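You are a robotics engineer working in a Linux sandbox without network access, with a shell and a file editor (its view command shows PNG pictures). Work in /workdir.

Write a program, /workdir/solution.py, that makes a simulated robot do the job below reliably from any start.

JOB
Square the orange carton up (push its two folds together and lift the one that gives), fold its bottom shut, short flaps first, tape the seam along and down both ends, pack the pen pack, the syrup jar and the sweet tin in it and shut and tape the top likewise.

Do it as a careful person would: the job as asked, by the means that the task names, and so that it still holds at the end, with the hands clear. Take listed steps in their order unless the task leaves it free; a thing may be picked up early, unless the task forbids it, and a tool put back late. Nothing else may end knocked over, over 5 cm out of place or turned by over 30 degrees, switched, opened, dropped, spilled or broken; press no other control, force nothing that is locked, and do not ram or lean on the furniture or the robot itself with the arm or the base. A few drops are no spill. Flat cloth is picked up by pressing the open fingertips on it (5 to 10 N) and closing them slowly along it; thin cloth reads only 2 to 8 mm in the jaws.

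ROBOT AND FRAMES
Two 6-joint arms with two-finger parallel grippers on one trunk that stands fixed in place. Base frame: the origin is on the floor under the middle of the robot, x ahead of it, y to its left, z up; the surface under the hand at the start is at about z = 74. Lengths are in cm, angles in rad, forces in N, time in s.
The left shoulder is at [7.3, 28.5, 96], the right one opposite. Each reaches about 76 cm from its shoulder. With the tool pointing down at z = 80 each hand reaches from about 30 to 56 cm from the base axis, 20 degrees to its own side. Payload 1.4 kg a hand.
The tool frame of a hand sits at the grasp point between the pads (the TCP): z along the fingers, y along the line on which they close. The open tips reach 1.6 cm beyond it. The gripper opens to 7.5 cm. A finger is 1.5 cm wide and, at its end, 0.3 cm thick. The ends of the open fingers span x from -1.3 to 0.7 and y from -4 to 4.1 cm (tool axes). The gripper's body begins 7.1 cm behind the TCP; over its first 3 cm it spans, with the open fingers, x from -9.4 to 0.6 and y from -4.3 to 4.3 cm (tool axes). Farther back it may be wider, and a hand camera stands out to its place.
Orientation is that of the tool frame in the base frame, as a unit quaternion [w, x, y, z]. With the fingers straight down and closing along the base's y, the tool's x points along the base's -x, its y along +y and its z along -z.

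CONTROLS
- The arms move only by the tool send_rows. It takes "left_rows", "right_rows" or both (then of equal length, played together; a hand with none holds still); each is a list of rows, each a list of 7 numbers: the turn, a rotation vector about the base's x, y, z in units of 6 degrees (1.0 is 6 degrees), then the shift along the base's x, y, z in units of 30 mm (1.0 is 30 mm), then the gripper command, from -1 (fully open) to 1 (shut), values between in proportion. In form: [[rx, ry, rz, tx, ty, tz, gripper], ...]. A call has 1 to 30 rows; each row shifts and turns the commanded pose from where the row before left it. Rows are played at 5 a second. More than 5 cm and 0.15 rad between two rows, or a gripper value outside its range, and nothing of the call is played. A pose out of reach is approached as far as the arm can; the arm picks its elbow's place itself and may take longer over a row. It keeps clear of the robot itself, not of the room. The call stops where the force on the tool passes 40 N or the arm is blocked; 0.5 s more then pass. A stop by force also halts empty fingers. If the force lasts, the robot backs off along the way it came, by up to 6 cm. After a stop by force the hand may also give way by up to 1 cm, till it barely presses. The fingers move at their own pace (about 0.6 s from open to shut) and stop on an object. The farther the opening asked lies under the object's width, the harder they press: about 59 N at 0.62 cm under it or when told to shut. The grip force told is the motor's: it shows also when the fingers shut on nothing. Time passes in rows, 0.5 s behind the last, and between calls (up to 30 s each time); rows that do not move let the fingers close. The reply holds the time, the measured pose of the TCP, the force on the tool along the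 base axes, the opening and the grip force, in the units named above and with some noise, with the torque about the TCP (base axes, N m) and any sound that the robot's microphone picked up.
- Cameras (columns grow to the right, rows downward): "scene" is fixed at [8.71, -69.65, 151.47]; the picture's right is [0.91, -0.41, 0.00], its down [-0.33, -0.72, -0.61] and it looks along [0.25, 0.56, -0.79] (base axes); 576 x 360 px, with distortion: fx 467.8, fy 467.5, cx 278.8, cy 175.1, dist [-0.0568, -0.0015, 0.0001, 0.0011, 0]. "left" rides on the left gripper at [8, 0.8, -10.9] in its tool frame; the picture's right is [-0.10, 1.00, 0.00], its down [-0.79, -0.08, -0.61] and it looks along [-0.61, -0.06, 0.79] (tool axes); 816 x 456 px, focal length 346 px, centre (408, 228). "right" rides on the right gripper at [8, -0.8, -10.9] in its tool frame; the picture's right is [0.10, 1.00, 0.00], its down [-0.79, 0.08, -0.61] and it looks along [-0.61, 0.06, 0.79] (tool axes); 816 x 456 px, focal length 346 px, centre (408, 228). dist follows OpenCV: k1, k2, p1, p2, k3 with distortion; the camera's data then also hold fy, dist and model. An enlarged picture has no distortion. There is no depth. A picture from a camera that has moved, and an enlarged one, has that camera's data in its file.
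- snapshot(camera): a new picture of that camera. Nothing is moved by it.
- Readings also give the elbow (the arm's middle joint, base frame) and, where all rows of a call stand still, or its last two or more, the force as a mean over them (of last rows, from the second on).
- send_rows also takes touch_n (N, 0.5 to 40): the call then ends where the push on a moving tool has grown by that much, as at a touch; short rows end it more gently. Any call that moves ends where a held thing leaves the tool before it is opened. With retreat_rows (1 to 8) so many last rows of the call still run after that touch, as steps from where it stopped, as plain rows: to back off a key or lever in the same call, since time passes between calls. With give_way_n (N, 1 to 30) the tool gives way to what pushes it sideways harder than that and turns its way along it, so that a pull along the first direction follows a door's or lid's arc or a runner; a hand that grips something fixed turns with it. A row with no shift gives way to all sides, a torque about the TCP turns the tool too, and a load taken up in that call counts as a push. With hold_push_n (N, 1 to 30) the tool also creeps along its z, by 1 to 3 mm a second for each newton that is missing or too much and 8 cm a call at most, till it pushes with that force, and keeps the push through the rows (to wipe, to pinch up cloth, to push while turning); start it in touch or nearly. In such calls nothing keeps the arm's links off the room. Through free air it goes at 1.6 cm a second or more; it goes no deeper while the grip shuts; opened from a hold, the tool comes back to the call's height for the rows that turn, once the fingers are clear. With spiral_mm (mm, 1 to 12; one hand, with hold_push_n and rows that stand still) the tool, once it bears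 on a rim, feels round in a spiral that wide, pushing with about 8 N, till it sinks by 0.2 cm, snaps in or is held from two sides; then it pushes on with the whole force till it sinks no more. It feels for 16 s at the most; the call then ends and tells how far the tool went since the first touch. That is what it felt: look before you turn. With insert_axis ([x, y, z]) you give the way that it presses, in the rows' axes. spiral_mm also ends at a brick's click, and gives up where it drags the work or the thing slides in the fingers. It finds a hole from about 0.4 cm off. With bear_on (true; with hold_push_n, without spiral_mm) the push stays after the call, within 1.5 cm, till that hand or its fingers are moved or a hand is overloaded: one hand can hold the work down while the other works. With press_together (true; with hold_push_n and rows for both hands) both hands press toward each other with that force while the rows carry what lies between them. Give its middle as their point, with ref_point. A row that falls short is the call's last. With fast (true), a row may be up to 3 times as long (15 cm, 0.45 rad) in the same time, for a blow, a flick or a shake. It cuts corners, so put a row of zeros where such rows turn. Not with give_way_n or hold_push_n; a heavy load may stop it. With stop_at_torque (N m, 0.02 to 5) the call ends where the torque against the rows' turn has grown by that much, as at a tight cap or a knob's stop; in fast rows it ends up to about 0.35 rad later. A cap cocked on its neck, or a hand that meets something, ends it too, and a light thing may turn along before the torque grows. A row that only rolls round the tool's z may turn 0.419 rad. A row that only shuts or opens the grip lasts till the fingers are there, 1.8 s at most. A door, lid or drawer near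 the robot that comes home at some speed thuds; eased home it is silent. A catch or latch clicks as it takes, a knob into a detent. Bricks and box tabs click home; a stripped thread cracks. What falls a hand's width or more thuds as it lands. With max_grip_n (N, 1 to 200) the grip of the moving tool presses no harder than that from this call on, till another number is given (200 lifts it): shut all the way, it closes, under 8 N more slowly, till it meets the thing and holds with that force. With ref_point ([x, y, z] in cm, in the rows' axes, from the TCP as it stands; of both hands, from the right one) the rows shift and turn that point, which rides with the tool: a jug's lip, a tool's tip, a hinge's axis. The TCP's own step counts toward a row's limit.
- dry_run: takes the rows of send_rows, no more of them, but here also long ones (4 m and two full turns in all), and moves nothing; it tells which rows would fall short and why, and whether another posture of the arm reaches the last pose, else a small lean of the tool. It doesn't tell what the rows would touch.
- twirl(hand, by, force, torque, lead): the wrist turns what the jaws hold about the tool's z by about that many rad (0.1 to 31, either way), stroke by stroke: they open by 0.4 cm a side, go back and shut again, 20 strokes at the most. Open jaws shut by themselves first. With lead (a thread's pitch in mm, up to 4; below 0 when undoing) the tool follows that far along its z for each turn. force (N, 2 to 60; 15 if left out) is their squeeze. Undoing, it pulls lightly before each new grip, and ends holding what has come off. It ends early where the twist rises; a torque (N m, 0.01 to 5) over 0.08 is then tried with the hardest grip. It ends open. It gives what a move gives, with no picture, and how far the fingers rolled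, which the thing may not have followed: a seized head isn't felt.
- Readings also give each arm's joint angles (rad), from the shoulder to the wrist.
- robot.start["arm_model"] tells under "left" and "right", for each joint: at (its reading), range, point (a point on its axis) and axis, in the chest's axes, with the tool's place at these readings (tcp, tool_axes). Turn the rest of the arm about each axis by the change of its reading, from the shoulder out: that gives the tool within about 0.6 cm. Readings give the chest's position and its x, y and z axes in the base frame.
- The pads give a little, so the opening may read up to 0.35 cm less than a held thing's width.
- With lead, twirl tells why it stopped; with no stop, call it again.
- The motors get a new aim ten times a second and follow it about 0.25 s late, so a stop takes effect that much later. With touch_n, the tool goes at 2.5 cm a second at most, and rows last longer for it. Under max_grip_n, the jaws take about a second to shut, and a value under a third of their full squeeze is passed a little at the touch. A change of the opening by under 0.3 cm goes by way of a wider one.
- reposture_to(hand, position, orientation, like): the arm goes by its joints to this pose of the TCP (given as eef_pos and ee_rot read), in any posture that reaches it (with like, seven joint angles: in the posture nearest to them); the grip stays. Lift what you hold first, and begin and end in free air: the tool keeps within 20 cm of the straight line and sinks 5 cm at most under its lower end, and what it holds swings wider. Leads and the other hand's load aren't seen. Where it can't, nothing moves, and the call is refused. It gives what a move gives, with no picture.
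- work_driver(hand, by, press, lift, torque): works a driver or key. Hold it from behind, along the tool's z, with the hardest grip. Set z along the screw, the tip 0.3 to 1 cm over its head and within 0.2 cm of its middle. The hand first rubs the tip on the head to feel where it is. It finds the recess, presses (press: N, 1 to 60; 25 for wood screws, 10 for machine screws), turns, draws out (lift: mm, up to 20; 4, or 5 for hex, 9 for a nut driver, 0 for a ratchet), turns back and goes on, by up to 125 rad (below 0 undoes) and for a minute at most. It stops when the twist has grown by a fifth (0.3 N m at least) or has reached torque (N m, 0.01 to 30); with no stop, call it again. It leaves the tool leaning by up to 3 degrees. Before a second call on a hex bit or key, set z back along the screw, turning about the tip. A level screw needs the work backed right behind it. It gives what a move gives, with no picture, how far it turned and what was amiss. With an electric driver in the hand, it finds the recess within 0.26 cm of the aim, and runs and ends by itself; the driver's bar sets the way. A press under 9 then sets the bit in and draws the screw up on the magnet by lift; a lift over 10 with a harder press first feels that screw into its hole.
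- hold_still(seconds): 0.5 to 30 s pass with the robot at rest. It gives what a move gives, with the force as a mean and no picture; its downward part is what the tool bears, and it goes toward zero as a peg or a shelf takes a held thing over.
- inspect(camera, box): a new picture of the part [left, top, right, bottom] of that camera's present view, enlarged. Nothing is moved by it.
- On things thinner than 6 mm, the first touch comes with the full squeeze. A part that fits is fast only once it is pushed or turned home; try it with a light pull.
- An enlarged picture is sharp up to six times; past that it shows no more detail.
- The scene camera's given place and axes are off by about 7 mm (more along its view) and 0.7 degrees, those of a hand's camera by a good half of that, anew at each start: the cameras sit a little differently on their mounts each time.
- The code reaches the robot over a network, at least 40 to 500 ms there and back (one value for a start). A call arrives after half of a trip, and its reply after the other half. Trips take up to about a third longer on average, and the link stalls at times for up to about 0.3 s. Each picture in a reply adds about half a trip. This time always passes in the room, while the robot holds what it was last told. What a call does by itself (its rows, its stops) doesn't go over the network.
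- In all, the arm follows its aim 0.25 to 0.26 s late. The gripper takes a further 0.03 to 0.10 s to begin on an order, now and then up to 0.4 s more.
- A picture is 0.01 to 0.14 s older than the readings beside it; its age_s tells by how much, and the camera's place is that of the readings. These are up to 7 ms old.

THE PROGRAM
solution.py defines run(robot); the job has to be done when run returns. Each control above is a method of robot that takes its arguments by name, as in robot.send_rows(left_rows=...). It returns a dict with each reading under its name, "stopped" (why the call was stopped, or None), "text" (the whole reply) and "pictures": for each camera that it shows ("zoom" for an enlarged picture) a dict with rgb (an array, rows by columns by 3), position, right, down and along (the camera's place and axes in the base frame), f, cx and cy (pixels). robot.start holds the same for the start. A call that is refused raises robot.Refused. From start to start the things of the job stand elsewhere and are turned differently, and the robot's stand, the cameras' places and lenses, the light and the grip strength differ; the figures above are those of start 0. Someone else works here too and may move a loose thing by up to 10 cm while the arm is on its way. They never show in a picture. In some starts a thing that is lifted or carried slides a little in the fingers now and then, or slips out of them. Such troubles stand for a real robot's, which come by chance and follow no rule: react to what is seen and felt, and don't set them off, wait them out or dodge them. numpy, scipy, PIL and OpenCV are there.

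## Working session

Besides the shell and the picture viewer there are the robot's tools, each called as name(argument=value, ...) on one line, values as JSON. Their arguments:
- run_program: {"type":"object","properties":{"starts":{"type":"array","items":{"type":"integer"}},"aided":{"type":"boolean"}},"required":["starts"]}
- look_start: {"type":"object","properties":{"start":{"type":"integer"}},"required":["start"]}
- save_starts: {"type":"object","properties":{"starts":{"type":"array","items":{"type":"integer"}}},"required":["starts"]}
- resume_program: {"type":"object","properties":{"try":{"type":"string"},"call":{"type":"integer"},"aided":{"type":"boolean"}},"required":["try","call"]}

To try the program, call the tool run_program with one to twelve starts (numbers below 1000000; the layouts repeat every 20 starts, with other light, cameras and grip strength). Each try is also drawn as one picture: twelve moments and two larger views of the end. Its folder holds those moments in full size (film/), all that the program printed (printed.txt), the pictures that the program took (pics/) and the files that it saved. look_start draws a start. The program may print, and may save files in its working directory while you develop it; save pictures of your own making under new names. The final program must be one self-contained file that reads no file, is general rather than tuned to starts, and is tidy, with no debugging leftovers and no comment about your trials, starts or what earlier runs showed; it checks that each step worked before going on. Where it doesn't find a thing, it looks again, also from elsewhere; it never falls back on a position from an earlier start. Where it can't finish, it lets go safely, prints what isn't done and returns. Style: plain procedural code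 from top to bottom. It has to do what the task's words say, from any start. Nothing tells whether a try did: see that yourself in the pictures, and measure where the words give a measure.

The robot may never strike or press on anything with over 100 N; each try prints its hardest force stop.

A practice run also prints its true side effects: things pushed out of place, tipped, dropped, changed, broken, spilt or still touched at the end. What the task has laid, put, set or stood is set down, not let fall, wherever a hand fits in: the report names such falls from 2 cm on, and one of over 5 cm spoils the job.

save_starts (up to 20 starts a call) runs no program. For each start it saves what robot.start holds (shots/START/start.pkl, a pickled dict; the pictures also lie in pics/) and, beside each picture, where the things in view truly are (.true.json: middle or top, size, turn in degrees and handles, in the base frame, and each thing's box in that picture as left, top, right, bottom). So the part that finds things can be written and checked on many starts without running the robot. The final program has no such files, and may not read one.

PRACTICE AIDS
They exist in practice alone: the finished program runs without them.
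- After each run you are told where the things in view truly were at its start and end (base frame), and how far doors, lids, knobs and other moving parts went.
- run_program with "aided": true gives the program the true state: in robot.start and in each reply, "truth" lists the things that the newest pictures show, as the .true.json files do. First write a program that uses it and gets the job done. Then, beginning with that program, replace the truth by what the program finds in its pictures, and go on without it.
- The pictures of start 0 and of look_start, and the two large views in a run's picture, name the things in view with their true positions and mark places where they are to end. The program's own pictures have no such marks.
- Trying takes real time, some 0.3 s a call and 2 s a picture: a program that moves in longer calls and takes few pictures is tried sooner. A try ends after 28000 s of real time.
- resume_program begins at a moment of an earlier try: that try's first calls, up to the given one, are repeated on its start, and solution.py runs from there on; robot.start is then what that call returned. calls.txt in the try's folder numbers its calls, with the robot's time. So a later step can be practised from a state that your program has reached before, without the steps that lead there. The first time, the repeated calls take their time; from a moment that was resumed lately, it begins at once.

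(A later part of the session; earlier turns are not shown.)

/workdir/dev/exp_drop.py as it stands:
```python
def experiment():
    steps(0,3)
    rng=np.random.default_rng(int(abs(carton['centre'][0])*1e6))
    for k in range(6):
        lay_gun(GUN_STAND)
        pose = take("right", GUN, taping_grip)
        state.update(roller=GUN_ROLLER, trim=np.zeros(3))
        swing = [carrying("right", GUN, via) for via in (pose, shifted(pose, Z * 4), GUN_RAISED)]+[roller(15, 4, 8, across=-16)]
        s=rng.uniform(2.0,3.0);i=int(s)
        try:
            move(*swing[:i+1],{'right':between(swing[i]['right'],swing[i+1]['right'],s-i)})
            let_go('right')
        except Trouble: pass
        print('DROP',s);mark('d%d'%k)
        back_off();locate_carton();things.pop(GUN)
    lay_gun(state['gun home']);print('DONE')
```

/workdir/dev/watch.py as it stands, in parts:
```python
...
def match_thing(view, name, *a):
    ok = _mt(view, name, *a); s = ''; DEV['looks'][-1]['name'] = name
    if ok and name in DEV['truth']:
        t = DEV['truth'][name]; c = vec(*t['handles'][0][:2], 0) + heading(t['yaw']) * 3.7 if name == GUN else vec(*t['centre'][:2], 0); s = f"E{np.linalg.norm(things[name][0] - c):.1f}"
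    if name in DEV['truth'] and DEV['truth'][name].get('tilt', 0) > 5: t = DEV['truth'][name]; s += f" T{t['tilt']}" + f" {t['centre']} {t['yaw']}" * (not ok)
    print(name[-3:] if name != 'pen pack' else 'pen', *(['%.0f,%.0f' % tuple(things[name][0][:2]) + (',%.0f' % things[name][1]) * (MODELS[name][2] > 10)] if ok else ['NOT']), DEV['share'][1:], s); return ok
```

```bash
cd /workdir && sed -i 's/MODELS\[name\]\[2\] > 10/MODELS.get(name,(0,0,360))[2] > 10/' dev/watch.py && ./mk < dev/exp_drop.py && cat src/2_see.py
```

```text
# ---------------------------------------------------------------- matching models to pictures

# The robot's own open fingers in the left camera's picture.
FINGERS = np.array([(135, 370), (312, 175), (325, 175), (338, 215), (338, 345), (505, 345), (484, 185), (500, 160), (545, 205), (655, 295),
                    (715, 370), (715, 456), (135, 456)])
# Middle and half width of the hue, and the least saturation.
COLOURS = {"orange": (26, 14, 0.48), "buff": (30, 14, 0.32), "red": (358, 11, 0.3), "green": (115, 35, 0.25)}
# How far a hand may be turned about its TCP (degrees) and shifted from where it is read, in the tool's axes.
HAND_ERROR = vec(2.5, 2.5, 2.5, 0.7, 0.7, 0.7)


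def ramp(value, low, high):
    return np.clip((value - low) / (high - low), 0, 1)


def colour_maps(rgb):
    """How well each pixel has each colour, from 0 to 1, and its hue and saturation."""
    hue, saturation, value = cv2.split(cv2.cvtColor(cv2.GaussianBlur(np.float32(rgb), (0, 0), 0.8), cv2.COLOR_RGB2HSV))
    maps = {colour: ramp(np.abs(wrap(hue - middle)), width + 4, width - 2) * ramp(saturation, pale - 0.12, pale + 0.12)
            for colour, (middle, width, pale) in COLOURS.items()}
    dark = ramp(value / (cv2.morphologyEx(value, cv2.MORPH_CLOSE, np.ones((161, 161))) + 1), 0.62, 0.35) * ramp(saturation, 0.55, 0.4)
    return {**maps, "hue": hue, "saturation": saturation, "black": cv2.morphologyEx(dark, cv2.MORPH_CLOSE, np.ones((11, 11)))}


def remounted(view):
    """The true place of a hand's camera on its mount, from where the open fingertips stay dark in all its pictures."""
    position, axes = view["pose"]
    tips, seen = position + np.array([(0.6, -3.9, TIP), (0.6, 3.9, TIP)]) @ axes.T, []
    expected = project(view, tips)
    for left, top in np.int32(expected) - 28:
        patch = state["brightest"][view["hand"]][top:top + 56, left:left + 56]
        rows, columns = np.nonzero(patch < np.percentile(patch, (5, 50)).mean())
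        seen.append((left + columns[:15].mean(), top + rows[0]) if len(rows) else (0, 0))
    slopes = np.array([(project(view, tips + way) - expected).ravel() for way in axes.T * 0.1]).T * 10
    shift, misfit = np.linalg.lstsq(slopes, (seen - expected).ravel(), rcond=None)[:2]
    return view["mount"] - shift * (np.linalg.norm(shift) < 1.3 and misfit[0] < 6)


def make_view(hand, picture, read, gap):
    hidden = cv2.fillPoly(np.zeros(picture["rgb"].shape[:2], np.uint8), [FINGERS], 1)
    hidden = cv2.dilate(hidden, np.ones((17, 17 + int(35 * abs(OPEN - gap)))))[:, ::SIDE[hand]]
    if gap > OPEN - 0.06:
        state["brightest"][hand] = np.maximum(state["brightest"][hand], picture["rgb"].max(axis=2))
    view = {**picture, **colour_maps(picture["rgb"]), "hand": hand, "pose": as_true(hand, read), "free": hidden == 0, "error": np.zeros(6),
            "mount": (picture["position"] - read[0]) @ read[1], "frame": read[1].T @ np.column_stack([picture[key] for key in ("right", "down", "along")])}
    return {**view, "mount": remounted(view)}


def look(hand):
    picture = call("snapshot", camera=hand)["pictures"][hand]
    return make_view(hand, picture, reading(hand), opening(hand))


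def project(view, points, error=None):
    """The pixels of points, allowing for the error of the hand that carries the camera."""
    position, axes = view["pose"]
    error = view["error"] if error is None else error
    local = (((points - position) @ axes - error[3:]) @ rotmat(np.radians(error[:3])) - view["mount"]) @ view["frame"]
    return local[..., :2] / np.maximum(local[..., 2:], 1) * view["f"] + (view["cx"], view["cy"])


def sample(image, pixels):
    return cv2.remap(np.float32(image), np.float32(pixels), None, cv2.INTER_LINEAR)


def slab(middle, *edges):
    """The corners of a box with these three edges."""
    return middle + np.array(list(itertools.product((-0.5, 0.5), repeat=3))) @ np.array(edges)


def drum(middle, radius, bottom, top):
    return np.array([middle + heading(way) * radius + Z * z for way in range(0, 360, 20) for z in (bottom, top)])


def silhouette(size, parts):
    mask = np.zeros(size, np.uint8)
    for corners in parts:
        cv2.fillConvexPoly(mask, cv2.convexHull(np.int32(corners * 16)), 1, shift=4)
    return mask


def edge_misses(view, colour, corners, starts, reach):
    """Points on the outline of a projected model, as weights of its corners; their normals; and how far out the colour ends at each."""
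    weights, normals = [np.zeros(len(corners))], [X[:2]]
    for first, last in zip(starts, starts[1:]):
        hull = first + cv2.convexHull(np.float32(corners[first:last]), returnPoints=False)[:, 0]
        for a, b in zip(hull, np.roll(hull, -1)):
            side = corners[b] - corners[a]
            count = min(int(np.linalg.norm(side) / 6 + 0.6), 60)
            for share in (np.arange(count) + 0.5) / max(count, 1):
                weights.append(np.bincount([a, b], [1 - share, share], len(corners)))
                normals.append(unit(vec(side[1], -side[0])))
    weights, normals, offsets = np.array(weights), np.array(normals), np.arange(-reach - 4, reach + 5)
    lines = (weights @ corners)[:, None] + normals[:, None] * offsets[None, :, None]
    inside = cv2.morphologyEx(silhouette(view["free"].shape, np.split(corners, starts[1:-1])), cv2.MORPH_CLOSE, np.ones((5, 5)))
    free = cv2.erode(np.uint8(sample(view["free"], lines) > 0.99), np.ones((1, 7)))
    keep = (sample(inside, lines)[:, reach + 6] < 0.5) & (free[:, reach + 4] > 0)
    steps = cv2.filter2D(sample(view[colour], lines), -1, np.float32([[1, 1, 2, 2, 0, -2, -2, -1, -1]]) / 6) * free
    best = offsets[np.argmax(steps * (1 - 0.5 * np.abs(offsets) / reach), axis=1)]
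    near = np.maximum(steps, 0) ** 3 * (np.abs(offsets - best[:, None]) <= 2)
    misses = np.where(near.max(axis=1) > 0.25 ** 3, near @ offsets / (near.sum(axis=1) + 1e-9) + 0.8, 999)
    return weights[keep], normals[keep], misses[keep]


def fit(views, colour, shape, guess, spread, slack=1.0):
    """Lays the outline of a model on the edges of its colour, changing its values and the errors of the hands by no more than it must.

    The values are x, y, yaw and the arguments of shape, which gives the model's parts.
    Returns a score for comparing fits, the share of the visible outline that matches, the values and the errors.
    """
    def corners(values):
        return np.vstack(shape(*values[3:])) @ turn(Z, values[2]).T + vec(*values[:2], TABLE)

    size, starts = len(guess), np.cumsum([0] + [len(part) for part in shape(*guess[3:])])
    prior = np.concatenate([guess] + [view["error"] for view in views])
    values, spreads = prior, np.concatenate([spread] + [HAND_ERROR * slack] * len(views))
    for reach in (40, 40, 25, 25, 15, 10, 6, 4):
        nudged = [values, *(values + np.eye(len(values)) * 0.01)]
        points = [corners(v[:size]) for v in nudged[:size + 1]]
        points += points[:1] * (len(values) - size)
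        rows, wanted, hits = [np.diag(1 / spreads)], [(prior - values) / spreads], []
        for k, view in enumerate(views):
            drawn = np.array([project(view, p, v[size + 6 * k:][:6]) for v, p in zip(nudged, points)])
            weights, normals, misses = edge_misses(view, colour, drawn[0], starts, reach)
            trust = (misses < 999) / (1 + (misses * 2.5 / reach) ** 2) / (1.5 + reach / 5)
            rows.append(np.einsum("psk,sk,s->sp", weights @ (drawn[1:] - drawn[0]) * 100, normals, trust))
            wanted.append(misses * trust)
            hits.extend(np.abs(misses) < 2.5)
            view["drawn"] = weights @ drawn[0], misses
        values = values + np.linalg.lstsq(np.vstack(rows), np.concatenate(wanted), rcond=None)[0]
    share = sum(hits) / (len(hits) + 3)
    return share * sum(hits) ** 0.4, share, values[:size], values[size:].reshape(-1, 6)


def table_grid(height):
    return np.dstack(np.meshgrid(np.arange(8, 76, 0.5), np.arange(-90, 50, 0.5), TABLE + height))


def likely_places(views, colour, parts, yaws):
    """The few (x, y, yaw) at which a plan of the table, drawn from the views, looks most like the plan of the parts."""
    grid = table_grid(np.mean([part[:, 2].mean() for part in parts]))
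    shown, lacking = (np.max([sample(np.abs(level - view[colour]) * view["free"], project(view, grid)) for view in views], axis=0) for level in (0, 1))
    shown, likeness = shown * (1 - lacking), []
    for yaw in yaws:
        plan = silhouette((101, 101), [(part @ turn(Z, yaw).T)[:, :2] * 2 + 50 for part in parts])
        ring = cv2.dilate(plan, np.ones((11, 11))) - cv2.dilate(plan, np.ones((5, 5)))
        likeness.append(cv2.filter2D(shown - lacking / 2, -1, plan / plan.sum(), borderType=cv2.BORDER_CONSTANT)
                        + cv2.filter2D(lacking / 2 - shown, -1, ring / ring.sum(), borderType=cv2.BORDER_CONSTANT))
    likeness, places = np.array(likeness), []
    for _ in range(3):
        k, *cell = np.unravel_index(likeness.argmax(), likeness.shape)
        places.append(vec(*grid[tuple(cell)][:2], yaws[k]))
        likeness[np.ix_(np.abs(wrap(np.array(yaws) - yaws[k])) < 30)] -= 9 * (np.linalg.norm((grid - places[-1])[..., :2], axis=2) < 6)
    return places


# ---------------------------------------------------------------- finding things

def looking(target, way, dip, distance):
    """The pose in which the hand's camera sees the target between the open fingers, looking towards the heading way and down by dip."""
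    axes = slant(way, 62 - dip, way)
    return target - (heading(way) * cos(dip) - Z * sin(dip)) * distance - axes @ vec(8, 0, -10.9), axes


# The two cameras see the work place from either side, and the right one its far end; the survey poses overlook the whole table.
WATCH = {"left": looking(WORK_PLACE + Z * 84, -55, 36, 47), "right": looking(WORK_PLACE + Z * 85.5, 50, 37, 46)}
FAR_WATCH = {"right": looking(vec(48, -3, 82), 100, 20, 28)}
SURVEYS = [{"left": looking(vec(46, 2, TABLE), -40, 47, 54), "right": looking(vec(44, -32, TABLE), 25, 44, 50)},
           {"left": looking(vec(42, 8, TABLE), 10, 55, 42), "right": looking(vec(42, -70, TABLE), -40, 47, 54)},
           {"left": looking(vec(34, 8, TABLE), 20, 55, 42), "right": looking(vec(38, -58, TABLE), -10, 55, 42)},
           {"left": looking(vec(28, 4, TABLE), -70, 55, 40), "right": looking(vec(28, -58, TABLE), -70, 55, 40)}]
# For each good: its colour, its parts of that colour, and the turn after which it looks the same again.
MODELS = {"pen pack": ("black", [slab(Z * 1.1, X * 13, Y * 4.5, Z * 2.2)], 180),
          "syrup jar": ("red", [drum(0, 2.4, 2.5, 3.8)], 10),
          "sweet tin": ("green", [drum(0, 2.6, 0, 2.8)], 10)}
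# The gun's parts, each with its label: the side plate (0), the red handle (1), the red hub (2), the buff roll of tape and roller (3).
GUN_PARTS = [(0, np.array([(x, y, -2.8) for x, y in ((1.9, -1.3), (1.9, 4), (11.7, 4.5), (19.7, -2.6), (19.4, -3.4))])),
             (1, np.vstack([slab(X * -3.1, X * 13, Y * width, Z * height) for width, height in ((2.1, 2.2), (1.1, 3.3))])),
             (2, drum(GUN_ROLL, 3.7, 2.5, 2.6)), (2, drum(GUN_ROLL, 3.7, -2.6, -2.5)),
             (3, drum(GUN_ROLL, 5.3, -2.4, 2.4)), (3, drum(GUN_ROLLER, 1.4, -2.4, 2.4))]


def carton_parts(posture, shear, flaps):
    """The carton's panels, from its middle on the table and with its seam along x."""
    if posture == "flat":
        return [slab(Z * 0.4, X * 26.2, Y * 35.9 - Z * 0.2, Z * 0.7)]
    standing = posture in RIM
    long, short = (X * 10.68, heading(90 - shear) * 7.68) if standing else (turn(X, shear) @ Z * 10.68, Y * 7.68)
    axis, parts = Z if standing else -X, []
    middle = {"inverted": Z * 13.1, "upright": Z * 5.9, "tube": (long + 0.2) * Z, "on end": vec(3.5, 0, 10.9)}[posture]
    for wall, reach, span in (("far", long, short), ("near", -long, short), ("left", short, long), ("right", -short, long)):
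        out = unit(reach - unit(span) * (reach @ unit(span)))
        half = 5.55 + WALLS[wall][2]
        parts.append(slab(middle + reach / 2 + out * 0.09, span * 2 - unit(span) * 0.36, axis * half * 2, reach + out * 0.18))
        for end, angle in ((1, flaps[wall] * standing), (-1, 90 * (posture in ("on end", "upright")))):
            way = axis * end * cos(angle) - out * sin(angle)
            parts.append(slab(middle + reach + axis * end * half + way * 3.78, span * 2 - unit(span) * 0.7, way * 7.55, np.cross(way, unit(span)) * 0.35))
    return parts


def spot(along, across, height):
    """A point given from the middle of the carton: along its seam, to the left of it, and over the floor."""
    return carton["centre"] + turn(Z, carton["seam"]) @ vec(along, across, height)


def carton_shape(posture):
    return lambda shear, left, right: carton_parts(posture, shear, {**carton, "left": left, "right": right})


def carton_values():
    return vec(*carton["centre"][:2], carton["seam"], carton["shear"], *[45 * max(round(carton[hand] / 45), 0) for hand in HANDS])


def best_fit(views, colour, shape, guesses, spread, slack=1.0):
    return max((fit(views, colour, shape, guess, spread, slack) for guess in guesses), key=lambda match: match[0], default=(0, 0, None, None))


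def match_carton(views, postures):
    """Notes the carton's posture, place and form, and the hands' errors, if its outline is found in the views."""
    matches = {}
    for posture in postures:
        known, shape = carton_values(), carton_shape(posture)
        places = likely_places(views, "orange", shape(0, *known[4:]), range(-80, 50, 10))
        guesses = [known] + [np.r_[place, shear, known[4:]] for place, shear in ((places[0], 12), (places[0], -5), (places[1], 0))]
        matches[posture] = best_fit(views, "orange", shape, guesses, vec(5, 5, 15, 10, 20, 20))
    posture = max(matches, key=lambda posture: matches[posture][0])
    _, share, (x, y, seam, shear, left, right), errors = matches[posture]
    DEV["share"] = " ".join(f"{p[:2]}{m[1]:.2f}" for p, m in matches.items())
    if share >= 0.65:
        carton.update(posture=posture, centre=vec(x, y, 0), seam=seam, shear=shear, left=left, right=right)
        state["sightings"] = 1 if posture == "flat" else state["sightings"] + 1
        for view, error in zip(views, errors):
            view["error"] = error
            calibrate(view["hand"], error[:3] * (share > 0.8) * 1.3 / (state["sightings"] + 0.3))
    return share >= 0.65


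def locate_carton(*postures):
    """Finds the carton with both cameras and returns their views; if postures are given, it may be in any of them."""
    for poses in ([SURVEYS[0], WATCH] if carton["posture"] == "flat" else [WATCH, SURVEYS[0]]) * 2:
        settle(poses)
        views = [look(hand) for hand in HANDS]
        if match_carton(views, postures or [carton["posture"]]):
            return views
    raise Defeat("the carton is not to be seen in a posture that can be worked on")


def aligned(view):
    """The view, with its hand's error put right by the carton if enough of that shows."""
    score, share, _, errors = fit([view], "orange", carton_shape(carton["posture"]), carton_values(), np.full(6, 0.01))
    return {**view, "error": errors[0]} if share > 0.65 and score > 3.5 else view


def sighted(hand, along):
    """Where a hand that is close by sees the middle of the carton's rim at a station: how far along and across from where it is noted.

    The hand's own error drops out of this. The view is returned too.
    """
    view, rim = look(hand), RIM[carton["posture"]]
    _, share, (x, y, seam, *_), (error,) = fit([view], "orange", carton_shape(carton["posture"]), carton_values(), vec(1.5, 1.5, 4, 4, 6, 6), 0.5)
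    position, axes = view["pose"]
    seen = vec(x, y, rim) + heading(seam) * along - position - axes @ error[3:]
    offset = (position + seen @ rotmat(axes @ np.radians(error[:3])) - spot(along, 0, rim)) @ turn(Z, carton["seam"])
    print("sight", hand[0], share, offset)
    if share < 0.5:
        return 0, 0, view
    return *offset[:2], {**view, "error": np.r_[error[:3], axes[2] * (axes[2] @ error[3:])]}


def flap_edge(view, end):
    """How far to the left of its noted place a hand sees the fluted edge of the standing long flap on its own side, near one end."""
    shifts = np.arange(-4, 4, 0.05)
    stations = [(along * end, 7.1) for along in np.arange(3, 9.5, 0.05)]
    brightness = np.log(carton_samples(view, "rgb", stations, 7.8 * SIDE[view["hand"]] + shifts)[..., 0] + 20)
    ripple = np.convolve(np.median(np.abs(brightness[6:] - brightness[:-6]), axis=0), np.ones(7) / 7, "same")
    print("edge", shifts[ripple.argmax()], ripple.max())
    return shifts[ripple.argmax()] * (ripple.max() > 0.2)


def noted(name):
    return [things[name][0] + Z * things[name][1]] if name in things else []


def in_reach(hand, place):
    return np.linalg.norm((place - shoulder(hand))[:2]) < 76


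def fit_good(view, name):
    """The share of a good's outline that is found in the view, and its (x, y, yaw)."""
    colour, parts, period = MODELS[name]
    guesses = noted(name) + [place for place in likely_places([view], colour, parts, range(0, period, 10)) if in_reach("left", place)]
    return best_fit([view], colour, lambda: parts, guesses, vec(3, 3, 15), 0.4)[1:3]


def gun_cover(view, colours, keel, values):
    """How many pixels the handle, the hub and the tape of a gun at these (x, y, yaw) would cover, and how many of them have the right colour."""
    position, axes = gun_frame(values * (1, 1, 0), values[2], keel)
    eye, labels = (view["position"] - position) @ axes, np.zeros(colours[0].shape, np.uint8)
    for label, corners in sorted(GUN_PARTS, key=lambda part: (round(part[1][:, 2].mean(), 1) * eye[2], -np.linalg.norm(part[1].mean(axis=0) - eye))):
        cv2.fillConvexPoly(labels, cv2.convexHull(np.int32(project(view, position + corners @ axes.T) * 8)), label, shift=4)
    covers = [(labels == label) & view["free"][::2, ::2] for label in (1, 2, 3)]
    return np.array([(np.count_nonzero(cover), np.count_nonzero(cover & colour)) for cover, colour in zip(covers, colours)]).T


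def gun_guesses(view):
    """The (x, y, yaw) at which the gun was last noted, and those at which a large red patch would be its handle or its hub."""
    _, _, sizes, patches = cv2.connectedComponentsWithStats(cv2.erode(np.uint8(view["red"] > 0.4), np.ones((5, 5))))
    grid = table_grid(4).reshape(-1, 3)
    points = [grid[np.linalg.norm(project(view, grid) - patch, axis=1).argmin()] for patch in patches[np.argsort(-sizes[:, cv2.CC_STAT_AREA])[1:5]]]
    return noted(GUN) + [vec(*(point - turn(Z, yaw) @ part)[:2], yaw)
                         for point in points if in_reach("right", point) for part in (X * -3.5, GUN_ROLL) for yaw in range(0, 360, 12)]


def fit_gun(view, keels):
    """The share of the gun's colours that is found in the view, its (x, y, yaw), and by which of these angles it has keeled over."""
    def misfit(values, keel):
        covered, matching = gun_cover(view, colours, keel, values)
        return (covered * (0.2, 0.15, 0.1) - matching) / np.sqrt(covered + 50) @ (1.2, 1, 0.5)

    colours, guesses, fits = [view[colour][::2, ::2] > 0.4 for colour in ("red", "red", "buff")], gun_guesses(view), []
    for keel in keels:
        for guess in sorted(guesses, key=lambda values: misfit(values, keel))[:3]:
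            options = {"initial_simplex": guess + np.vstack([np.diag([2, 2, 8]), np.zeros(3)]), "xatol": 0.1, "fatol": 2}
            fits.append((minimize(misfit, guess, keel, "Nelder-Mead", options=options), keel))
    if not fits:
        return 0, None, None
    best, keel = min(fits, key=lambda pair: pair[0].fun)
    covered, matching = gun_cover(view, colours, keel, best.x)
    DEV["fits"] = [min([f.fun for f, k in fits if k == keel]) for keel in keels], matching, covered
    doubt = covered[0] * vec(0, 0.2, 0.2)
    return min((matching + doubt) / (covered + doubt + 15) + (0, 0.3, 0.4)), best.x, keel


def match_thing(view, name, least, keels=(0, 90, 180)):
    """Notes where a thing lies, and for the gun which way up, if at least this share of it is found in the view."""
    share, values, keel = fit_gun(view, keels) if name == GUN else (*fit_good(view, name), state["keel"])
    DEV["share"] = f"{share:.2f}" + f" k{keel}" * bool(keel)
    if share >= least:
        things[name], state["keel"] = (values * (1, 1, 0), wrap(values[2], 360 if name == GUN else MODELS[name][2])), keel
    return share >= least


def look_closely(hand, name):
    return match_thing(look(hand), name, 0.5, [state["keel"]])


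def find(*names):
    """Looks for loose things from one place after another: the right hand for the gun, the left hand for the goods."""
    missing = {name: HANDS[name == GUN] for name in names}
    for least, poses in itertools.product((0.75, 0.6), SURVEYS):
        settle({hand: poses[hand] for hand in missing.values()})
        views = {hand: aligned(look(hand)) for hand in HANDS if hand in missing.values()}
        missing = {name: hand for name, hand in missing.items() if not match_thing(views[hand], name, least)}
        if not missing:
            return
    raise Defeat(f"the {' and the '.join(missing)} cannot be found")


def carton_samples(view, key, stations, acrosses):
    """One of a view's maps at stations (along the seam, over the shut top), a row for each, and at these distances to the left of the seam."""
    top = RIM[carton["posture"]] + 0.45
    return sample(view[key], project(view, np.array([[spot(along, across, top + rise) for across in acrosses] for along, rise in stations])))


def roller_seen(view):
    """Where the gun's roller hangs behind the far wall: to the left of the seam, and over the top. Its tape is yellower than the card."""
    rises, acrosses = np.arange(-2, 7, 0.1), np.arange(-8, 8, 0.1)
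    hue, orange = (carton_samples(view, key, [(12, rise) for rise in rises], acrosses) for key in ("hue", "orange"))
    tape = (np.abs(hue - np.median(view["hue"][view["orange"] > 0.9]) - 5.5) < 3) * orange * (rises > -0.5)[:, None]
    pattern = np.full((29, 65), -0.5)
    pattern[6:, 8:-8] = 1
    likeness = cv2.filter2D(cv2.morphologyEx(tape, cv2.MORPH_CLOSE, np.ones((9, 1))), -1, pattern / (pattern > 0).sum(), borderType=cv2.BORDER_CONSTANT)
    row, column = np.unravel_index(likeness.argmax(), likeness.shape)
    DEV["share"] = likeness.max()
    if likeness.max() < 0.25:
        raise Trouble("the gun's roller is not to be seen over the seam")
    return vec(acrosses[column], rises[row] - 0.3)


def tape_shows(view, stations):
    """Whether the seam is yellower or, where the tape shines, paler than the card beside it, at each station."""
    yellower, richer = (np.median(carton_samples(view, key, stations, np.linspace(-1.5, 1.5, 7)), axis=1)
                        - np.median(carton_samples(view, key, stations, (-5.5, -5, -4.5, -4, 4, 4.5, 5, 5.5)), axis=1) for key in ("hue", "saturation"))
    DEV.setdefault("yellower", []).append("".join(str(int(np.clip(round(v), 0, 9))) for v in np.maximum(yellower, 0) - 15 * richer))
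    return np.maximum(yellower, 0) - 15 * richer > 2.5
```

```bash
cd /workdir && sed -n 1,480p src/3_job.py
```

```text
# ---------------------------------------------------------------- picking things up

def outline(name, place, yaw):
    """Balls that cover a loose thing lying at a place."""
    if name == GUN:
        balls = [(x, 0, 0, 2) for x in (-8, -4, 0)] + [(*GUN_ROLL, 6), (16, -2, 0, 3), (*GUN_ROLLER, 3)]
        return placed(np.array(balls, float), gun_frame(place, yaw, state["keel"]))
    length, width, height = GOODS[name]
    balls = [(x * (length - width) / 2, 0, height - 2, width / 2 + 0.3) for x in (-1, 0, 1)]
    return placed(np.array(balls), (place + Z * TABLE, turn(Z, yaw)))


def neighbours(name):
    return np.vstack([NO_BALLS] + [outline(other, *things[other]) for other in things if other != name])


def grip_pose(name, place, yaw, lean, roll=0):
    """The pose that grips a thing on the table across the heading yaw, leant forwards by lean and sideways by roll."""
    axes = turn(heading(yaw), roll) @ slant(yaw, lean, yaw)
    if name == GUN:
        return gun_frame(place, yaw, 0)[0], axes
    height = max(GOODS[name][2] - 1.4, 1.3) + 1.2 * abs(sin(roll))
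    return place + Z * (TABLE + height) - axes[:, 2] * 1.0, axes


def plate_gap(balls):
    """How far the balls are from the plate on which the arms stand."""
    return box_gaps(balls, vec(0, 0, 82), vec(15, 45, 10)).min()


def grip_merit(hand, name, pose):
    """Above 0 if the hand can come down to this pose and clears the table, the robot and the other things; more is better, up to 1."""
    reach = min(leeway(hand, pose), leeway(hand, shifted(pose, Z * 7))) * 6
    if reach < 0:
        return reach - 3
    balls = hand_balls(pose, OPEN)
    body = balls[(balls[:, :3] - pose[0]) @ pose[1][:, 2] < -7]
    return min(1, reach, ball_gaps(balls, neighbours(name)).min() + 0.3, 2 * plate_gap(balls) - 4.6, (body[:, 2] - body[:, 3]).min() - TABLE,
               1 if carton["posture"] == "flat" else (carton_gaps(balls).min() - 1) / 3)


def grip_yaws(hand, name, place, yaw):
    """The headings across which a thing can be gripped."""
    if name in (GUN, "pen pack"):
        return [yaw, yaw + 180]
    return bearing(place - shoulder(hand)) + vec(*sorted(range(-100, 101, 10), key=abs))


def best_grip(hand, name, place, yaw, lean, roll=0):
    """The merit and the heading of the best grip at this lean."""
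    merits = [(grip_merit(hand, name, grip_pose(name, place, way, lean, roll)), way) for way in grip_yaws(hand, name, place, yaw)]
    return max(merits, key=lambda pair: pair[0])


def take(hand, name, choose):
    """Grips a thing where it is seen from close by; choose(place, yaw) gives the pose that grips it."""
    for _ in range(5):
        pose = choose(*things[name])
        travel({hand: shifted(pose, Z * 6.5)}, gaps={hand: OPEN})
        place, yaw = things[name]
        if not look_closely(hand, name):
            find(name)
        elif np.linalg.norm(things[name][0] - place) < 1.2 and abs(wrap(things[name][1] - yaw, 180)) < 12:
            break
    else:
        raise Trouble(f"the {name} is not where it was seen")
    swivel = turn(Z, wrap(things[name][1] - yaw, 180))
    pose = things[name][0] + swivel @ (pose[0] - place), swivel @ pose[1]
    move({hand: shifted(pose, Z * 3.5)}, {hand: shifted(pose, Z * 1.5)}, pace=1.5)
    lag = np.clip(state["pose"][hand][0] - measured(hand)[0], -0.6, 0.6)
    move({hand: shifted(pose, lag)}, pace=1)
    set_fingers(hand, 0, 200 if name == GUN else 30)
    print("grip", name, opening(hand))
    if not 1.7 < opening(hand) < (2.8 if name == GUN and not state["keel"] else 6):
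        raise Trouble(f"the fingers missed the {name}")
    if name == GUN:
        state.setdefault("gun home", things[GUN])
    balls, state["origin"] = outline(name, *things[name]), (name, pose)
    state["load"][hand] = np.c_[(balls[:, :3] - pose[0]) @ pose[1], balls[:, 3]]
    return pose


def let_go(hand, gap=OPEN):
    set_fingers(hand, gap)
    state["load"][hand] = NO_BALLS


def carrying(hand, name, pose):
    """A step to a pose that allows for the weight of the gun, if that is what the hand holds."""
    if name != GUN:
        return {hand: pose}
    return {hand: loaded(hand, pose, (Z * GUN_WEIGHT, placed(state["load"][hand], pose)[2:5, :3].mean(axis=0)))}


def set_down(hand, name, pose):
    """Lowers a held thing onto the table, lets it go and lifts the hand; a finger that is under the thing is drawn out first."""
    move(carrying(hand, name, shifted(pose, Z)), {hand: shifted(pose, Z * -0.5)}, pace=1)
    gap, back = (6, pose[1][:, 2] * -6) if abs(pose[1][2, 1]) > 0.5 else (OPEN, 0)
    let_go(hand, gap)
    move({hand: shifted(pose, back)}, {hand: shifted(pose, back + Z * 7)})


def bring(hand, name, pose):
    travel(carrying(hand, name, shifted(pose, Z * 6)))
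    set_down(hand, name, pose)


def keeled_grips(here, there, axes):
    """The poses that grip a gun that has keeled over, behind its side plate, and set it down so that it tips a quarter turn nearer to flat."""
    frames = gun_frame(*here, state["keel"]), gun_frame(*there, {90: 25, 180: 102}[state["keel"]])
    return [(position - turned[:, 0] * 1.8, turned @ frames[0][1].T @ axes) for position, turned in frames]


def shift_grip(hand, name, place, yaw, goal):
    """The merit of the best way to move a thing to goal, and the poses in which it is picked up and set down."""
    best = (-99, None, None)
    for roll, lean in itertools.product((0, 6, -6, 12, -12), sorted(range(-42, 50, 7), key=abs)):
        ease = 1 - abs(lean) / 150 - abs(roll) / 20
        if ease <= best[0]:
            continue
        if name == GUN:
            ways = [(yaw + flip, goal[1] + flip) for flip in (0, 180)]
        else:
            ways = [(best_grip(hand, name, place, yaw, lean, roll)[1], best_grip(hand, name, *goal, lean)[1])]
        for here, there in ways:
            poses = grip_pose(name, place, here, lean, roll), grip_pose(name, goal[0], there, lean)
            if name == GUN and state["keel"]:
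                poses = keeled_grips((place, yaw), goal, poses[0][1])
            merit = min(grip_merit(hand, name, pose) for pose in poses)
            best = max(best, (min(merit, merit * ease), *poses), key=lambda choice: choice[0])
    return best


def shift(hand, name, goal):
    """Picks a thing up and sets it down at goal, a (place, yaw)."""
    poses = []

    def choose(place, yaw):
        poses[:] = shift_grip(hand, name, place, yaw, goal)[1:]
        return poses[0]

    pose = take(hand, name, choose)
    move(carrying(hand, name, pose), carrying(hand, name, shifted(pose, Z * 6)))
    bring(hand, name, poses[1])
    things[name] = goal


def drag(touches, start, end, height):
    """Slides a flat thing over the table under the fingertips, from one (place, yaw) to another.

    touches gives for each hand how far to the left of the thing's middle it presses, and its axes.
    """
    def point(share, offset):
        place, yaw = (a + (b - a) * share for a, b in zip(start, end))
        return place + heading(yaw + 90) * offset + Z * (TABLE + height)

    def step(share, rise, press, pull=0):
        return {hand: pushing(hand, point(share, offset) + Z * rise, axes, unit(point(1, offset) - point(0, offset) + Y * 1e-3) * pull - Z * press)[hand]
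                for hand, (offset, axes) in touches.items()}

    travel(step(0, 5, 0), gaps=dict.fromkeys(touches, 1.5))
    move(step(0, 0, 0), step(0, 0, 5), pace=1)
    move(*[step(share, 0, 5, 2.5) for share in np.linspace(0, 1, 9)], step(1, 0, 3), step(1, 0, 0), step(1, 5, 0), pace=1.2)


# ---------------------------------------------------------------- making room

# For each good: how far the hand leans when it packs it, and where it goes along and across the carton.
PACKING = {"sweet tin": (40, 6.6, 3.6), "pen pack": (8.5, 1.5, -3.8), "syrup jar": (6, 0.8, 3.4)}


def work_gap(balls):
    return box_gaps(balls, WORK_PLACE + Z * TABLE, BULK["upright"], turn(Z, WORK_SEAM)).min()


def packing_grip(name, place, yaw):
    """The merit and the pose of the best grip for packing a good, with the carton standing at the work place."""
    poses = [grip_pose(name, place, way, PACKING[name][0]) for way in grip_yaws("left", name, place, yaw)]
    return max(((min(grip_merit("left", name, pose), work_gap(hand_balls(pose, OPEN)) / 2 - 1), pose) for pose in poses), key=lambda pair: pair[0])


def parking_merit(name, place, yaw):
    """Above 0 if a good that lies here is clear of the work and of the others, and can be picked up for packing."""
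    balls = outline(name, place, yaw)
    room = min(work_gap(balls) - 3.5,
               box_gaps(balls, vec(37, -10, TABLE), vec(17, 18, 9)).min() - 3,
               box_gaps(balls, vec(39, 10, TABLE), vec(6, 4, 9)).min() - 1,
               ball_gaps(balls, neighbours(name)).min() - 0.5)
    return min(room / 2, packing_grip(name, place, yaw)[0])


def parking_place(name):
    """The best free (place, yaw) on the left of the work, and its merit."""
    limit = max([20.5] + [things[good][0][1] for good in GOODS])
    yaws = (0, -30, -60) if name == "pen pack" else (0,)
    goals = [(vec(x, y, 0), yaw) for x in np.arange(27.5 + GOODS[name][0] / 2, 59, 2) for y in np.arange(limit, 12, -2) for yaw in yaws]
    merits = [parking_merit(name, *goal) - 0.005 * abs(goal[0][0] - 31 - PACKING[name][0] * 1.1) for goal in goals]
    return goals[np.argmax(merits)], max(merits)


def pull_closer(name, goal):
    """Drags a good that cannot be gripped where it lies some way towards where it can."""
    place, yaw = things[name]

    def merit(shift):
        room = min(ball_gaps(outline(name, place + shift * share, yaw), neighbours(name)).min() for share in (0.5, 1))
        return min(shift_grip("left", name, place + shift, yaw, goal)[0], 0.5) + 2 * min(room, 0) - np.linalg.norm(shift) / 100

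    end = place + max((heading(way) * distance for way in range(0, 181, 30) for distance in (7, 13)), key=merit)
    way = bearing(place - shoulder("left"))
    axes = max((slant(way, lean, way) for lean in range(10, 51, 10)), key=lambda axes: min(leeway("left", tip_at(place + Z * TABLE, axes)), 0.3))
    drag({"left": (0, axes)}, (place, yaw), (end, yaw), GOODS[name][2])
    find(*GOODS)


def park_next_good():
    """Moves one of the goods that are in the way: the one for which that is easiest."""
    choices = []
    for name in GOODS:
        if parking_merit(name, *things[name]) < 0:
            goal, merit = parking_place(name)
            choices.append((min(merit, shift_grip("left", name, *things[name], goal)[0], 0.3), name, goal))
    _, name, goal = max(choices, key=lambda choice: choice[0])
    if shift_grip("left", name, *things[name], goal)[0] < -1.5:
        pull_closer(name, goal)
    else:
        shift("left", name, goal)


def goods_parked():
    return all(parking_merit(name, *things[name]) >= 0 for name in GOODS)


def flat_in_place():
    return np.linalg.norm(carton["centre"] - FLAT_PLACE) < 2.5 and abs(carton["seam"]) < 7


def place_flat():
    """Slides the flat carton towards its place: with both hands, which can also turn it, once it is in reach of both."""
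    start = (carton["centre"], carton["seam"])
    touches = {"left": (11, slant(-60, 30, 0)), "right": (-11, slant(60, 20, 0))}
    poses = {hand: tip_at(spot(0, across, TABLE), axes) for hand, (across, axes) in touches.items()}
    if all(leeway(hand, pose) > 0.2 and plate_gap(hand_balls(pose, 0)) > 4 for hand, pose in poses.items()):
        drag(touches, start, (FLAT_PLACE, 0), 1.2)
    else:
        drag({"right": (0, slant(30, np.clip(start[0][0] - 33, -8, 10), 0))}, start, (FLAT_PLACE, carton["seam"]), 1.2)
    locate_carton()


# ---------------------------------------------------------------- squaring and turning the carton

def tool(way, lean, yaw):
    """slant() with its headings given from the carton's seam."""
    return slant(carton["seam"] + way, lean, carton["seam"] + yaw)


def square_up(notch):
    """Pushes the left fold against the right hand, lifts it as it gives, and bends the walls over so that they spring back square.

    The right fold sits between two fingertips that are notch apart.
    """
    across, table = heading(carton["seam"] + 90), dict.fromkeys(HANDS, TABLE)

    def stop(force, rise=0, slide=0, lean=40):
        weight = 3 + 0.4 * force if rise == 0 else 0
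        return pushing("right", spot(0, slide - 19.25, table["right"] + rise), tool(90, lean, 0), across * 0.6 * force - Z * weight)

    def poke(out, height, force=0, weight=0):
        return pushing("left", spot(0, 18 + out, height), tool(-90, 40, 0), across * -force - Z * weight)

    def span():
        return np.linalg.norm(fingertip("left") - fingertip("right"))

    travel({**stop(0, 4), **poke(2, TABLE + 4)}, gaps={"left": 0, "right": notch})
    move({**stop(0, 1), **poke(2, TABLE + 1)}, {**stop(0, -1.7), **poke(2, TABLE - 1.7)}, pace=1)
    table = {hand: fingertip(hand)[2] + 0.1 for hand in HANDS}
    height = table["left"] + 0.2
    for out in (2, 1.5, 1, 0.5, 0):
        move({**stop(0), **poke(out, height)}, pace=1)
        height += 0.8 * (table["left"] + 0.08 - fingertip("left")[2])
    move({**stop(0), **poke(-0.9, height)}, {**stop(2), **poke(-1.1, height, 2)}, pace=0.5)
    # The folds give only if they are pushed at the height of their hinges, which is where a fingertip that rests on the table meets them.
    out = (fingertip("left") - carton["centre"]) @ across - 18
    for back in (0, 0.4, 0.8, 1.2):
        move({**stop(0), **poke(out + back, table["left"], 0, 5)}, pace=0.5)
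        print("down", back, fingertip("left")[2] - table["left"], span())
        if fingertip("left")[2] < table["left"] + 0.08:
            break
    out = (fingertip("left") - carton["centre"]) @ across - 18
    move(*[{**stop(force), **poke(out, table["left"], force, weight)} for force, weight in ((3, 2), (6, 1))], pace=0.5)
    hinge, width = (fingertip("left") - carton["centre"]) @ across - 21, span()
    print("pushed", fingertip("left")[2] - table["left"], span())
    if width < 35.5:
        raise Trouble("a fingertip rode over the carton's fold")

    def fold(angle, force, slide=0, radius=21):
        point = spot(0, slide + hinge + radius * cos(angle), TABLE + 0.6 + radius * sin(angle))
        return pushing("left", point, tool(-90 + angle / 8, 40 + angle / 20, 0), unit(spot(0, slide - 19, TABLE) - point) * force)

    for most in (16, 21):
        move(*[{**stop(force), **fold(angle, force)} for angle, force in ((4, 7), (4, 12), (5, most), (10, most), (20, 14), (30, 10))], pace=0.6)
        print("lifted", most, width - span(), fingertip("left")[2] - table["left"])
        if span() < width - 0.7:
            break
    else:
        move(*[{**stop(force), **fold(angle, force)} for angle, force in ((10, 6), (0, 3), (0, 0))], pace=0.6)
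        raise Trouble("the folds did not give")
    if span() < 33.5:
        raise Trouble("the fold slipped off the fingertips")
    move(*[{**stop(force), **fold(angle, force)} for angle, force in ((45, 8), (60, 6), (75, 4))], {**stop(2, 2.2), **fold(75, 3)}, pace=0.8)
    move({**stop(3, 2.2, 14, 50), **fold(75, 3, 14)}, {**stop(3, 2.2, 13.6, 55), **fold(90, 4, 14)}, {**stop(2, 2.2, 13, 55), **fold(110, 4, 14)}, pace=1)
    move(stop(0, 5, 6, 50), stop(0, 12, 0, 45))
    move(*[fold(angle, 3, 14) for angle in [122] + [137] * 15 + [125, 110, 95]], fold(80, 0, 14), fold(70, 0, 14, 24), pace=1)
    carton.update(posture="tube", centre=spot(0, hinge + 9, 0), shear=0)
    locate_carton("flat", "tube")


def clamp(middle, seam, shear, roll, spread, force):
    """A step that presses the long walls between the edges of the pads: the open right hand steers, the shut left hand turns along."""
    across, aim = heading(seam + 90), max(seam, -15)
    reach = heading(seam + 90 - shear) * 7.6 + across * spread
    axes = {"left": turn(heading(aim + 90), 0.4 * roll - 27) @ slant(aim - 90, 58, aim - 90),
            "right": turn(Z, state["skew"]) @ turn(across, roll) @ slant(seam + 90, 58, seam + 90)}
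    return {hand: loaded(hand, (middle + reach * side - axes[hand] @ vec(-0.5, 0, TIP), axes[hand]), (unit(reach) * -side * force, middle + reach * side))
            for hand, side in SIDE.items()}


def carry(posture):
    """Lifts the carton between both hands and stands it square at the work place, with a quarter turn if its posture is to change."""
    half = {"tube": 10.85, "inverted": 13.1, "on end": 10.85, "upright": 9.5}
    turning = posture != carton["posture"]
    before = 9.5 if posture == "on end" else half[carton["posture"]]
    start, seam, shear = carton["centre"], carton["seam"], carton["shear"] * (not turning)

    def hold(share, rise, spread=0, force=6):
        angle = 90 * share * turning
        middle = start + (WORK_PLACE - start) * share + Z * (TABLE + rise + before * cos(angle) + half[posture] * sin(angle))
        return clamp(middle, seam + (WORK_SEAM - seam) * share, shear * (1 - share), angle - 32 * turning, spread, force)

    travel(hold(0, 0, 4.3, 0), gaps={"left": 0, "right": 6.5})
    move(hold(0, 0, 0.3, 0), hold(0, 0), pace=1)
    print("clamp", np.linalg.norm(fingertip("left") - fingertip("right")))
    if abs(np.linalg.norm(fingertip("left") - fingertip("right")) - 15.5) > 1.7:
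        raise Trouble("the hands did not close on the carton")
    move(*[hold(share, 2.5) for share in np.linspace(0, 1, 11 if turning else 5)], pace=1.2)
    print("held", np.linalg.norm(fingertip("left") - fingertip("right")))
    move(hold(1, -0.4), hold(1, -0.4, 0.3, 0), hold(1, 0, 4.3, 0), pace=0.8)
    candidates = {carton["posture"], posture}
    carton.update(posture=posture, centre=WORK_PLACE, seam=WORK_SEAM, shear=0)
    if turning and posture == "upright":
        carton.update(dict.fromkeys(WALLS, 0))
    locate_carton(*candidates)
    if not turning:
        state["skew"] = np.clip(state["skew"] + 0.7 * (WORK_SEAM - carton["seam"]), -8, 8)


def in_place():
    off = carton["centre"] - WORK_PLACE
    return np.linalg.norm(off) < 2.5 and off[0] > -1.7 and abs(carton["seam"] - WORK_SEAM) < 8 and abs(carton["shear"] - 1) < 7


# ---------------------------------------------------------------- folding the flaps

# For each flap: the hand that folds it, and that hand's attitudes, as tool() takes them, while the flap stands and once it lies.
FOLDING = {"near": ("left", vec(-50, 24, -90), vec(-45, 29, -90)), "far": ("right", vec(82, 50, 78), vec(88, 29, 88)),
           "left": ("left", vec(-55, 48, 10), vec(-55, 48, 10)), "right": ("right", vec(90, 42, 90), vec(90, 42, 90))}
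# For each flap: where the other hand steadies the carton meanwhile (along, across, over the rim), from where it comes, and its attitude.
STEADYING = {"near": (vec(10.6, 0, 4.6), vec(0, 0, 5.5), (90, 48, 90)), "far": (vec(-6, 8.4, 4.5), vec(0, 0, 5.5), (-15, 32, 0)),
             "left": (vec(0, -8.2, -1.8), vec(0, -3.5, 0), (90, 42, 90)), "right": (vec(0, 8.2, -1.8), vec(0, 3.5, 0), (-55, 48, 10))}
SHORT_FLAPS = ("near", "far")


def flap_point(wall, angle, radius):
    """A point on the middle line of a flap that is folded in by an angle, and the way in which it folds on."""
    way, distance, drop = WALLS[wall]
    out = heading(carton["seam"] + way)
    hinge = spot(*state["offset"], RIM[carton["posture"]] + drop) + out * distance
    return hinge + (Z * cos(angle) - out * sin(angle)) * radius, -out * cos(angle) - Z * sin(angle)


def on_flap(wall, angle, radius, force=0):
    """A step that puts the fingers on the outside of a flap. Fingers that lean along the far flap meet its edge beside their tips."""
    hand, standing, lying = FOLDING[wall]
    point, inward = flap_point(wall, angle, radius)
    share = np.clip(angle / 50, 0, 1)
    aside = heading(carton["seam"] + 90) * (2.5 - 2 * share) * (wall == "far")
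    axes = tool(*standing + (lying - standing) * share)
    return {hand: loaded(hand, tip_at(point + aside + axes[:, 1] * OPEN / 2 * (wall == "near"), axes), (inward * force, point))}


def steadying(wall, push=0, twist=0, away=0):
    """A step in which the other hand bears the push on a flap: it grips a standing flap, or leans on the wall opposite."""
    hand = other(FOLDING[wall][0])
    place, approach, attitude = STEADYING[wall]
    point = spot(*place + approach * away + Z * RIM[carton["posture"]])
    hinge, inward = flap_point(wall, 0, 0)
    return {hand: loaded(hand, tip_at(point, turn(Z, twist) @ tool(*attitude)), (inward * -push, hinge if wall in SHORT_FLAPS else point))}


def fold_flap(wall):
    """Folds a flap flat, from where it springs half way back. The push follows the flap, and grows only while the flap lags.

    A short flap binds between the long ones unless the carton is square, so the carton is worked to and fro when it does.
    """
    hand = FOLDING[wall][0]
    hinge, inward = flap_point(wall, 0, 0)
    move(on_flap(wall, -35, 6.3), {**steadying(wall), **on_flap(wall, -8, 5)})
    angle, radius, force, twist = -8, 5, 1, 0
    squaring = np.clip(carton["shear"], -6, 6) * (wall == "near")
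    for _ in range(26):
        try:
            move({**steadying(wall, min(force * cos(angle + 11), 8), squaring + twist), **on_flap(wall, angle + 11, radius, force)}, pace=1)
        except Trouble:
            if angle < 55:
                raise
        tip = fingertip(hand) - hinge - inward * OPEN / 2 * (wall == "near")
        gain = bearing((tip[2], tip @ inward)) - angle
        angle, radius = angle + gain, np.clip(radius + 0.6 * (5 - np.hypot(tip[2], tip @ inward)), 3.5, 6.2)
        force = np.clip(force + 0.22 * (9.5 - gain), 0, 10 if wall in SHORT_FLAPS else 16)
        twist = -np.copysign(min(abs(twist) + 3, 9), twist) if wall in SHORT_FLAPS and gain < 4 and (angle > 30 or force > 7) else twist / 2
        DEV.setdefault("fold", []).append(f"{angle:.0f}/{force:.0f}" + "t" * int(abs(twist) > 2))
        if angle > 82:
            break
    print("folded", *DEV.pop("fold"))
    if wall not in SHORT_FLAPS and angle > 70:
        move(*[{**steadying(wall), **on_flap(wall, 92, 5.3, max(force - 2, 8))}] * 15)
    move({**steadying(wall), **on_flap(wall, angle / 2, 5.5)}, on_flap(wall, angle / 2 - 22, 6), on_flap(wall, angle / 2 - 22, 10.5))
    if angle < 75:
        # The far flap folds only if the near one lies flat and braces the carton.
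        carton["near"] *= wall != "far"
        raise Trouble(f"the {wall} flap stuck")
    carton[wall] = 48


def crease(wall):
    """Pinches a short flap against the inside of its wall, so that it springs back no farther than flat."""
    hand = FOLDING[wall][0]
    end, side = (1 if wall == "far" else -1), SIDE[hand]
    across = heading(carton["seam"] + 90)

    def inner_finger(inward, rise, force=0, gap=OPEN):
        lean = 1.6 * max(rise - 1, 0)
        axes = turn(across, -10 if wall == "far" else 3 - lean) @ tool(-90 * side, 22 + lean, -90 * side)
        point = flap_point(wall, 90, inward)[0] + across * 1.4 * side + Z * rise
        return {hand: loaded(hand, tip_at(point + axes[:, 1] * side * end * gap / 2, axes), (Z * -force, point))}

    travel(inner_finger(3.5, 9.5), gaps={hand: OPEN})
    along, _, view = sighted(hand, 10.6 * end)
    state["offset"] = along, flap_edge(view, end)
    move(*[inner_finger(*at) for at in ((3.5, 5.5), (3.8, 3.3, 1), (4.5, 1.8, 4), (4.7, 0, 5), (4.4, -2, 5), (4, -3.2, 5))], pace=1)
    depth = flap_point(wall, 0, 0)[0][2] - fingertip(hand)[2]
    if depth < 1.2:
        raise Trouble(f"the fingers did not get down behind the {wall} flap")
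    gaps = list(np.linspace(OPEN, 0.6, 12)) + [0.6] * 4
    try:
        move(*[inner_finger(min(gap - 0.3, 4), -3.2, 3, gap) for gap in gaps], gaps={hand: gaps}, max_grip_n=25)
    except Trouble as trouble:
        if "left the tool" not in str(trouble):
            raise
        move(*[inner_finger(0.3, -3.2, 3, 0.6)] * 6, gaps={hand: 0.6})
    pinched, squeeze = opening(hand), state["reply"][hand + "_gripper_force"]
    print("pinched", depth, pinched, squeeze)
    if pinched > 1.9:
        call("hold_still", seconds=10)
    gaps = np.linspace(1, OPEN, 7)
    move(*[inner_finger(min(gap - 0.3, 3.8), -2.7, 1, gap) for gap in gaps], gaps={hand: gaps}, max_grip_n=200)
    move(inner_finger(4.5, 0), inner_finger(4.5, 3), inner_finger(4, 9.5))
    if not (0.5 if squeeze > 3 else 0.8) < pinched < 3:
        raise Trouble(f"the fingers did not pinch the {wall} flap")
    carton[wall] = 90


def shut_flap(wall):
    hand = FOLDING[wall][0]
    helper = other(hand)
    state["offset"] = 0, 0
    travel({**steadying(wall, away=1), **on_flap(wall, -19, 11)}, gaps={hand: OPEN * (wall != "left"), helper: OPEN * (wall != "right")})
    if wall in SHORT_FLAPS:
        move(steadying(wall))
        set_fingers(helper, 0, 45)
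```

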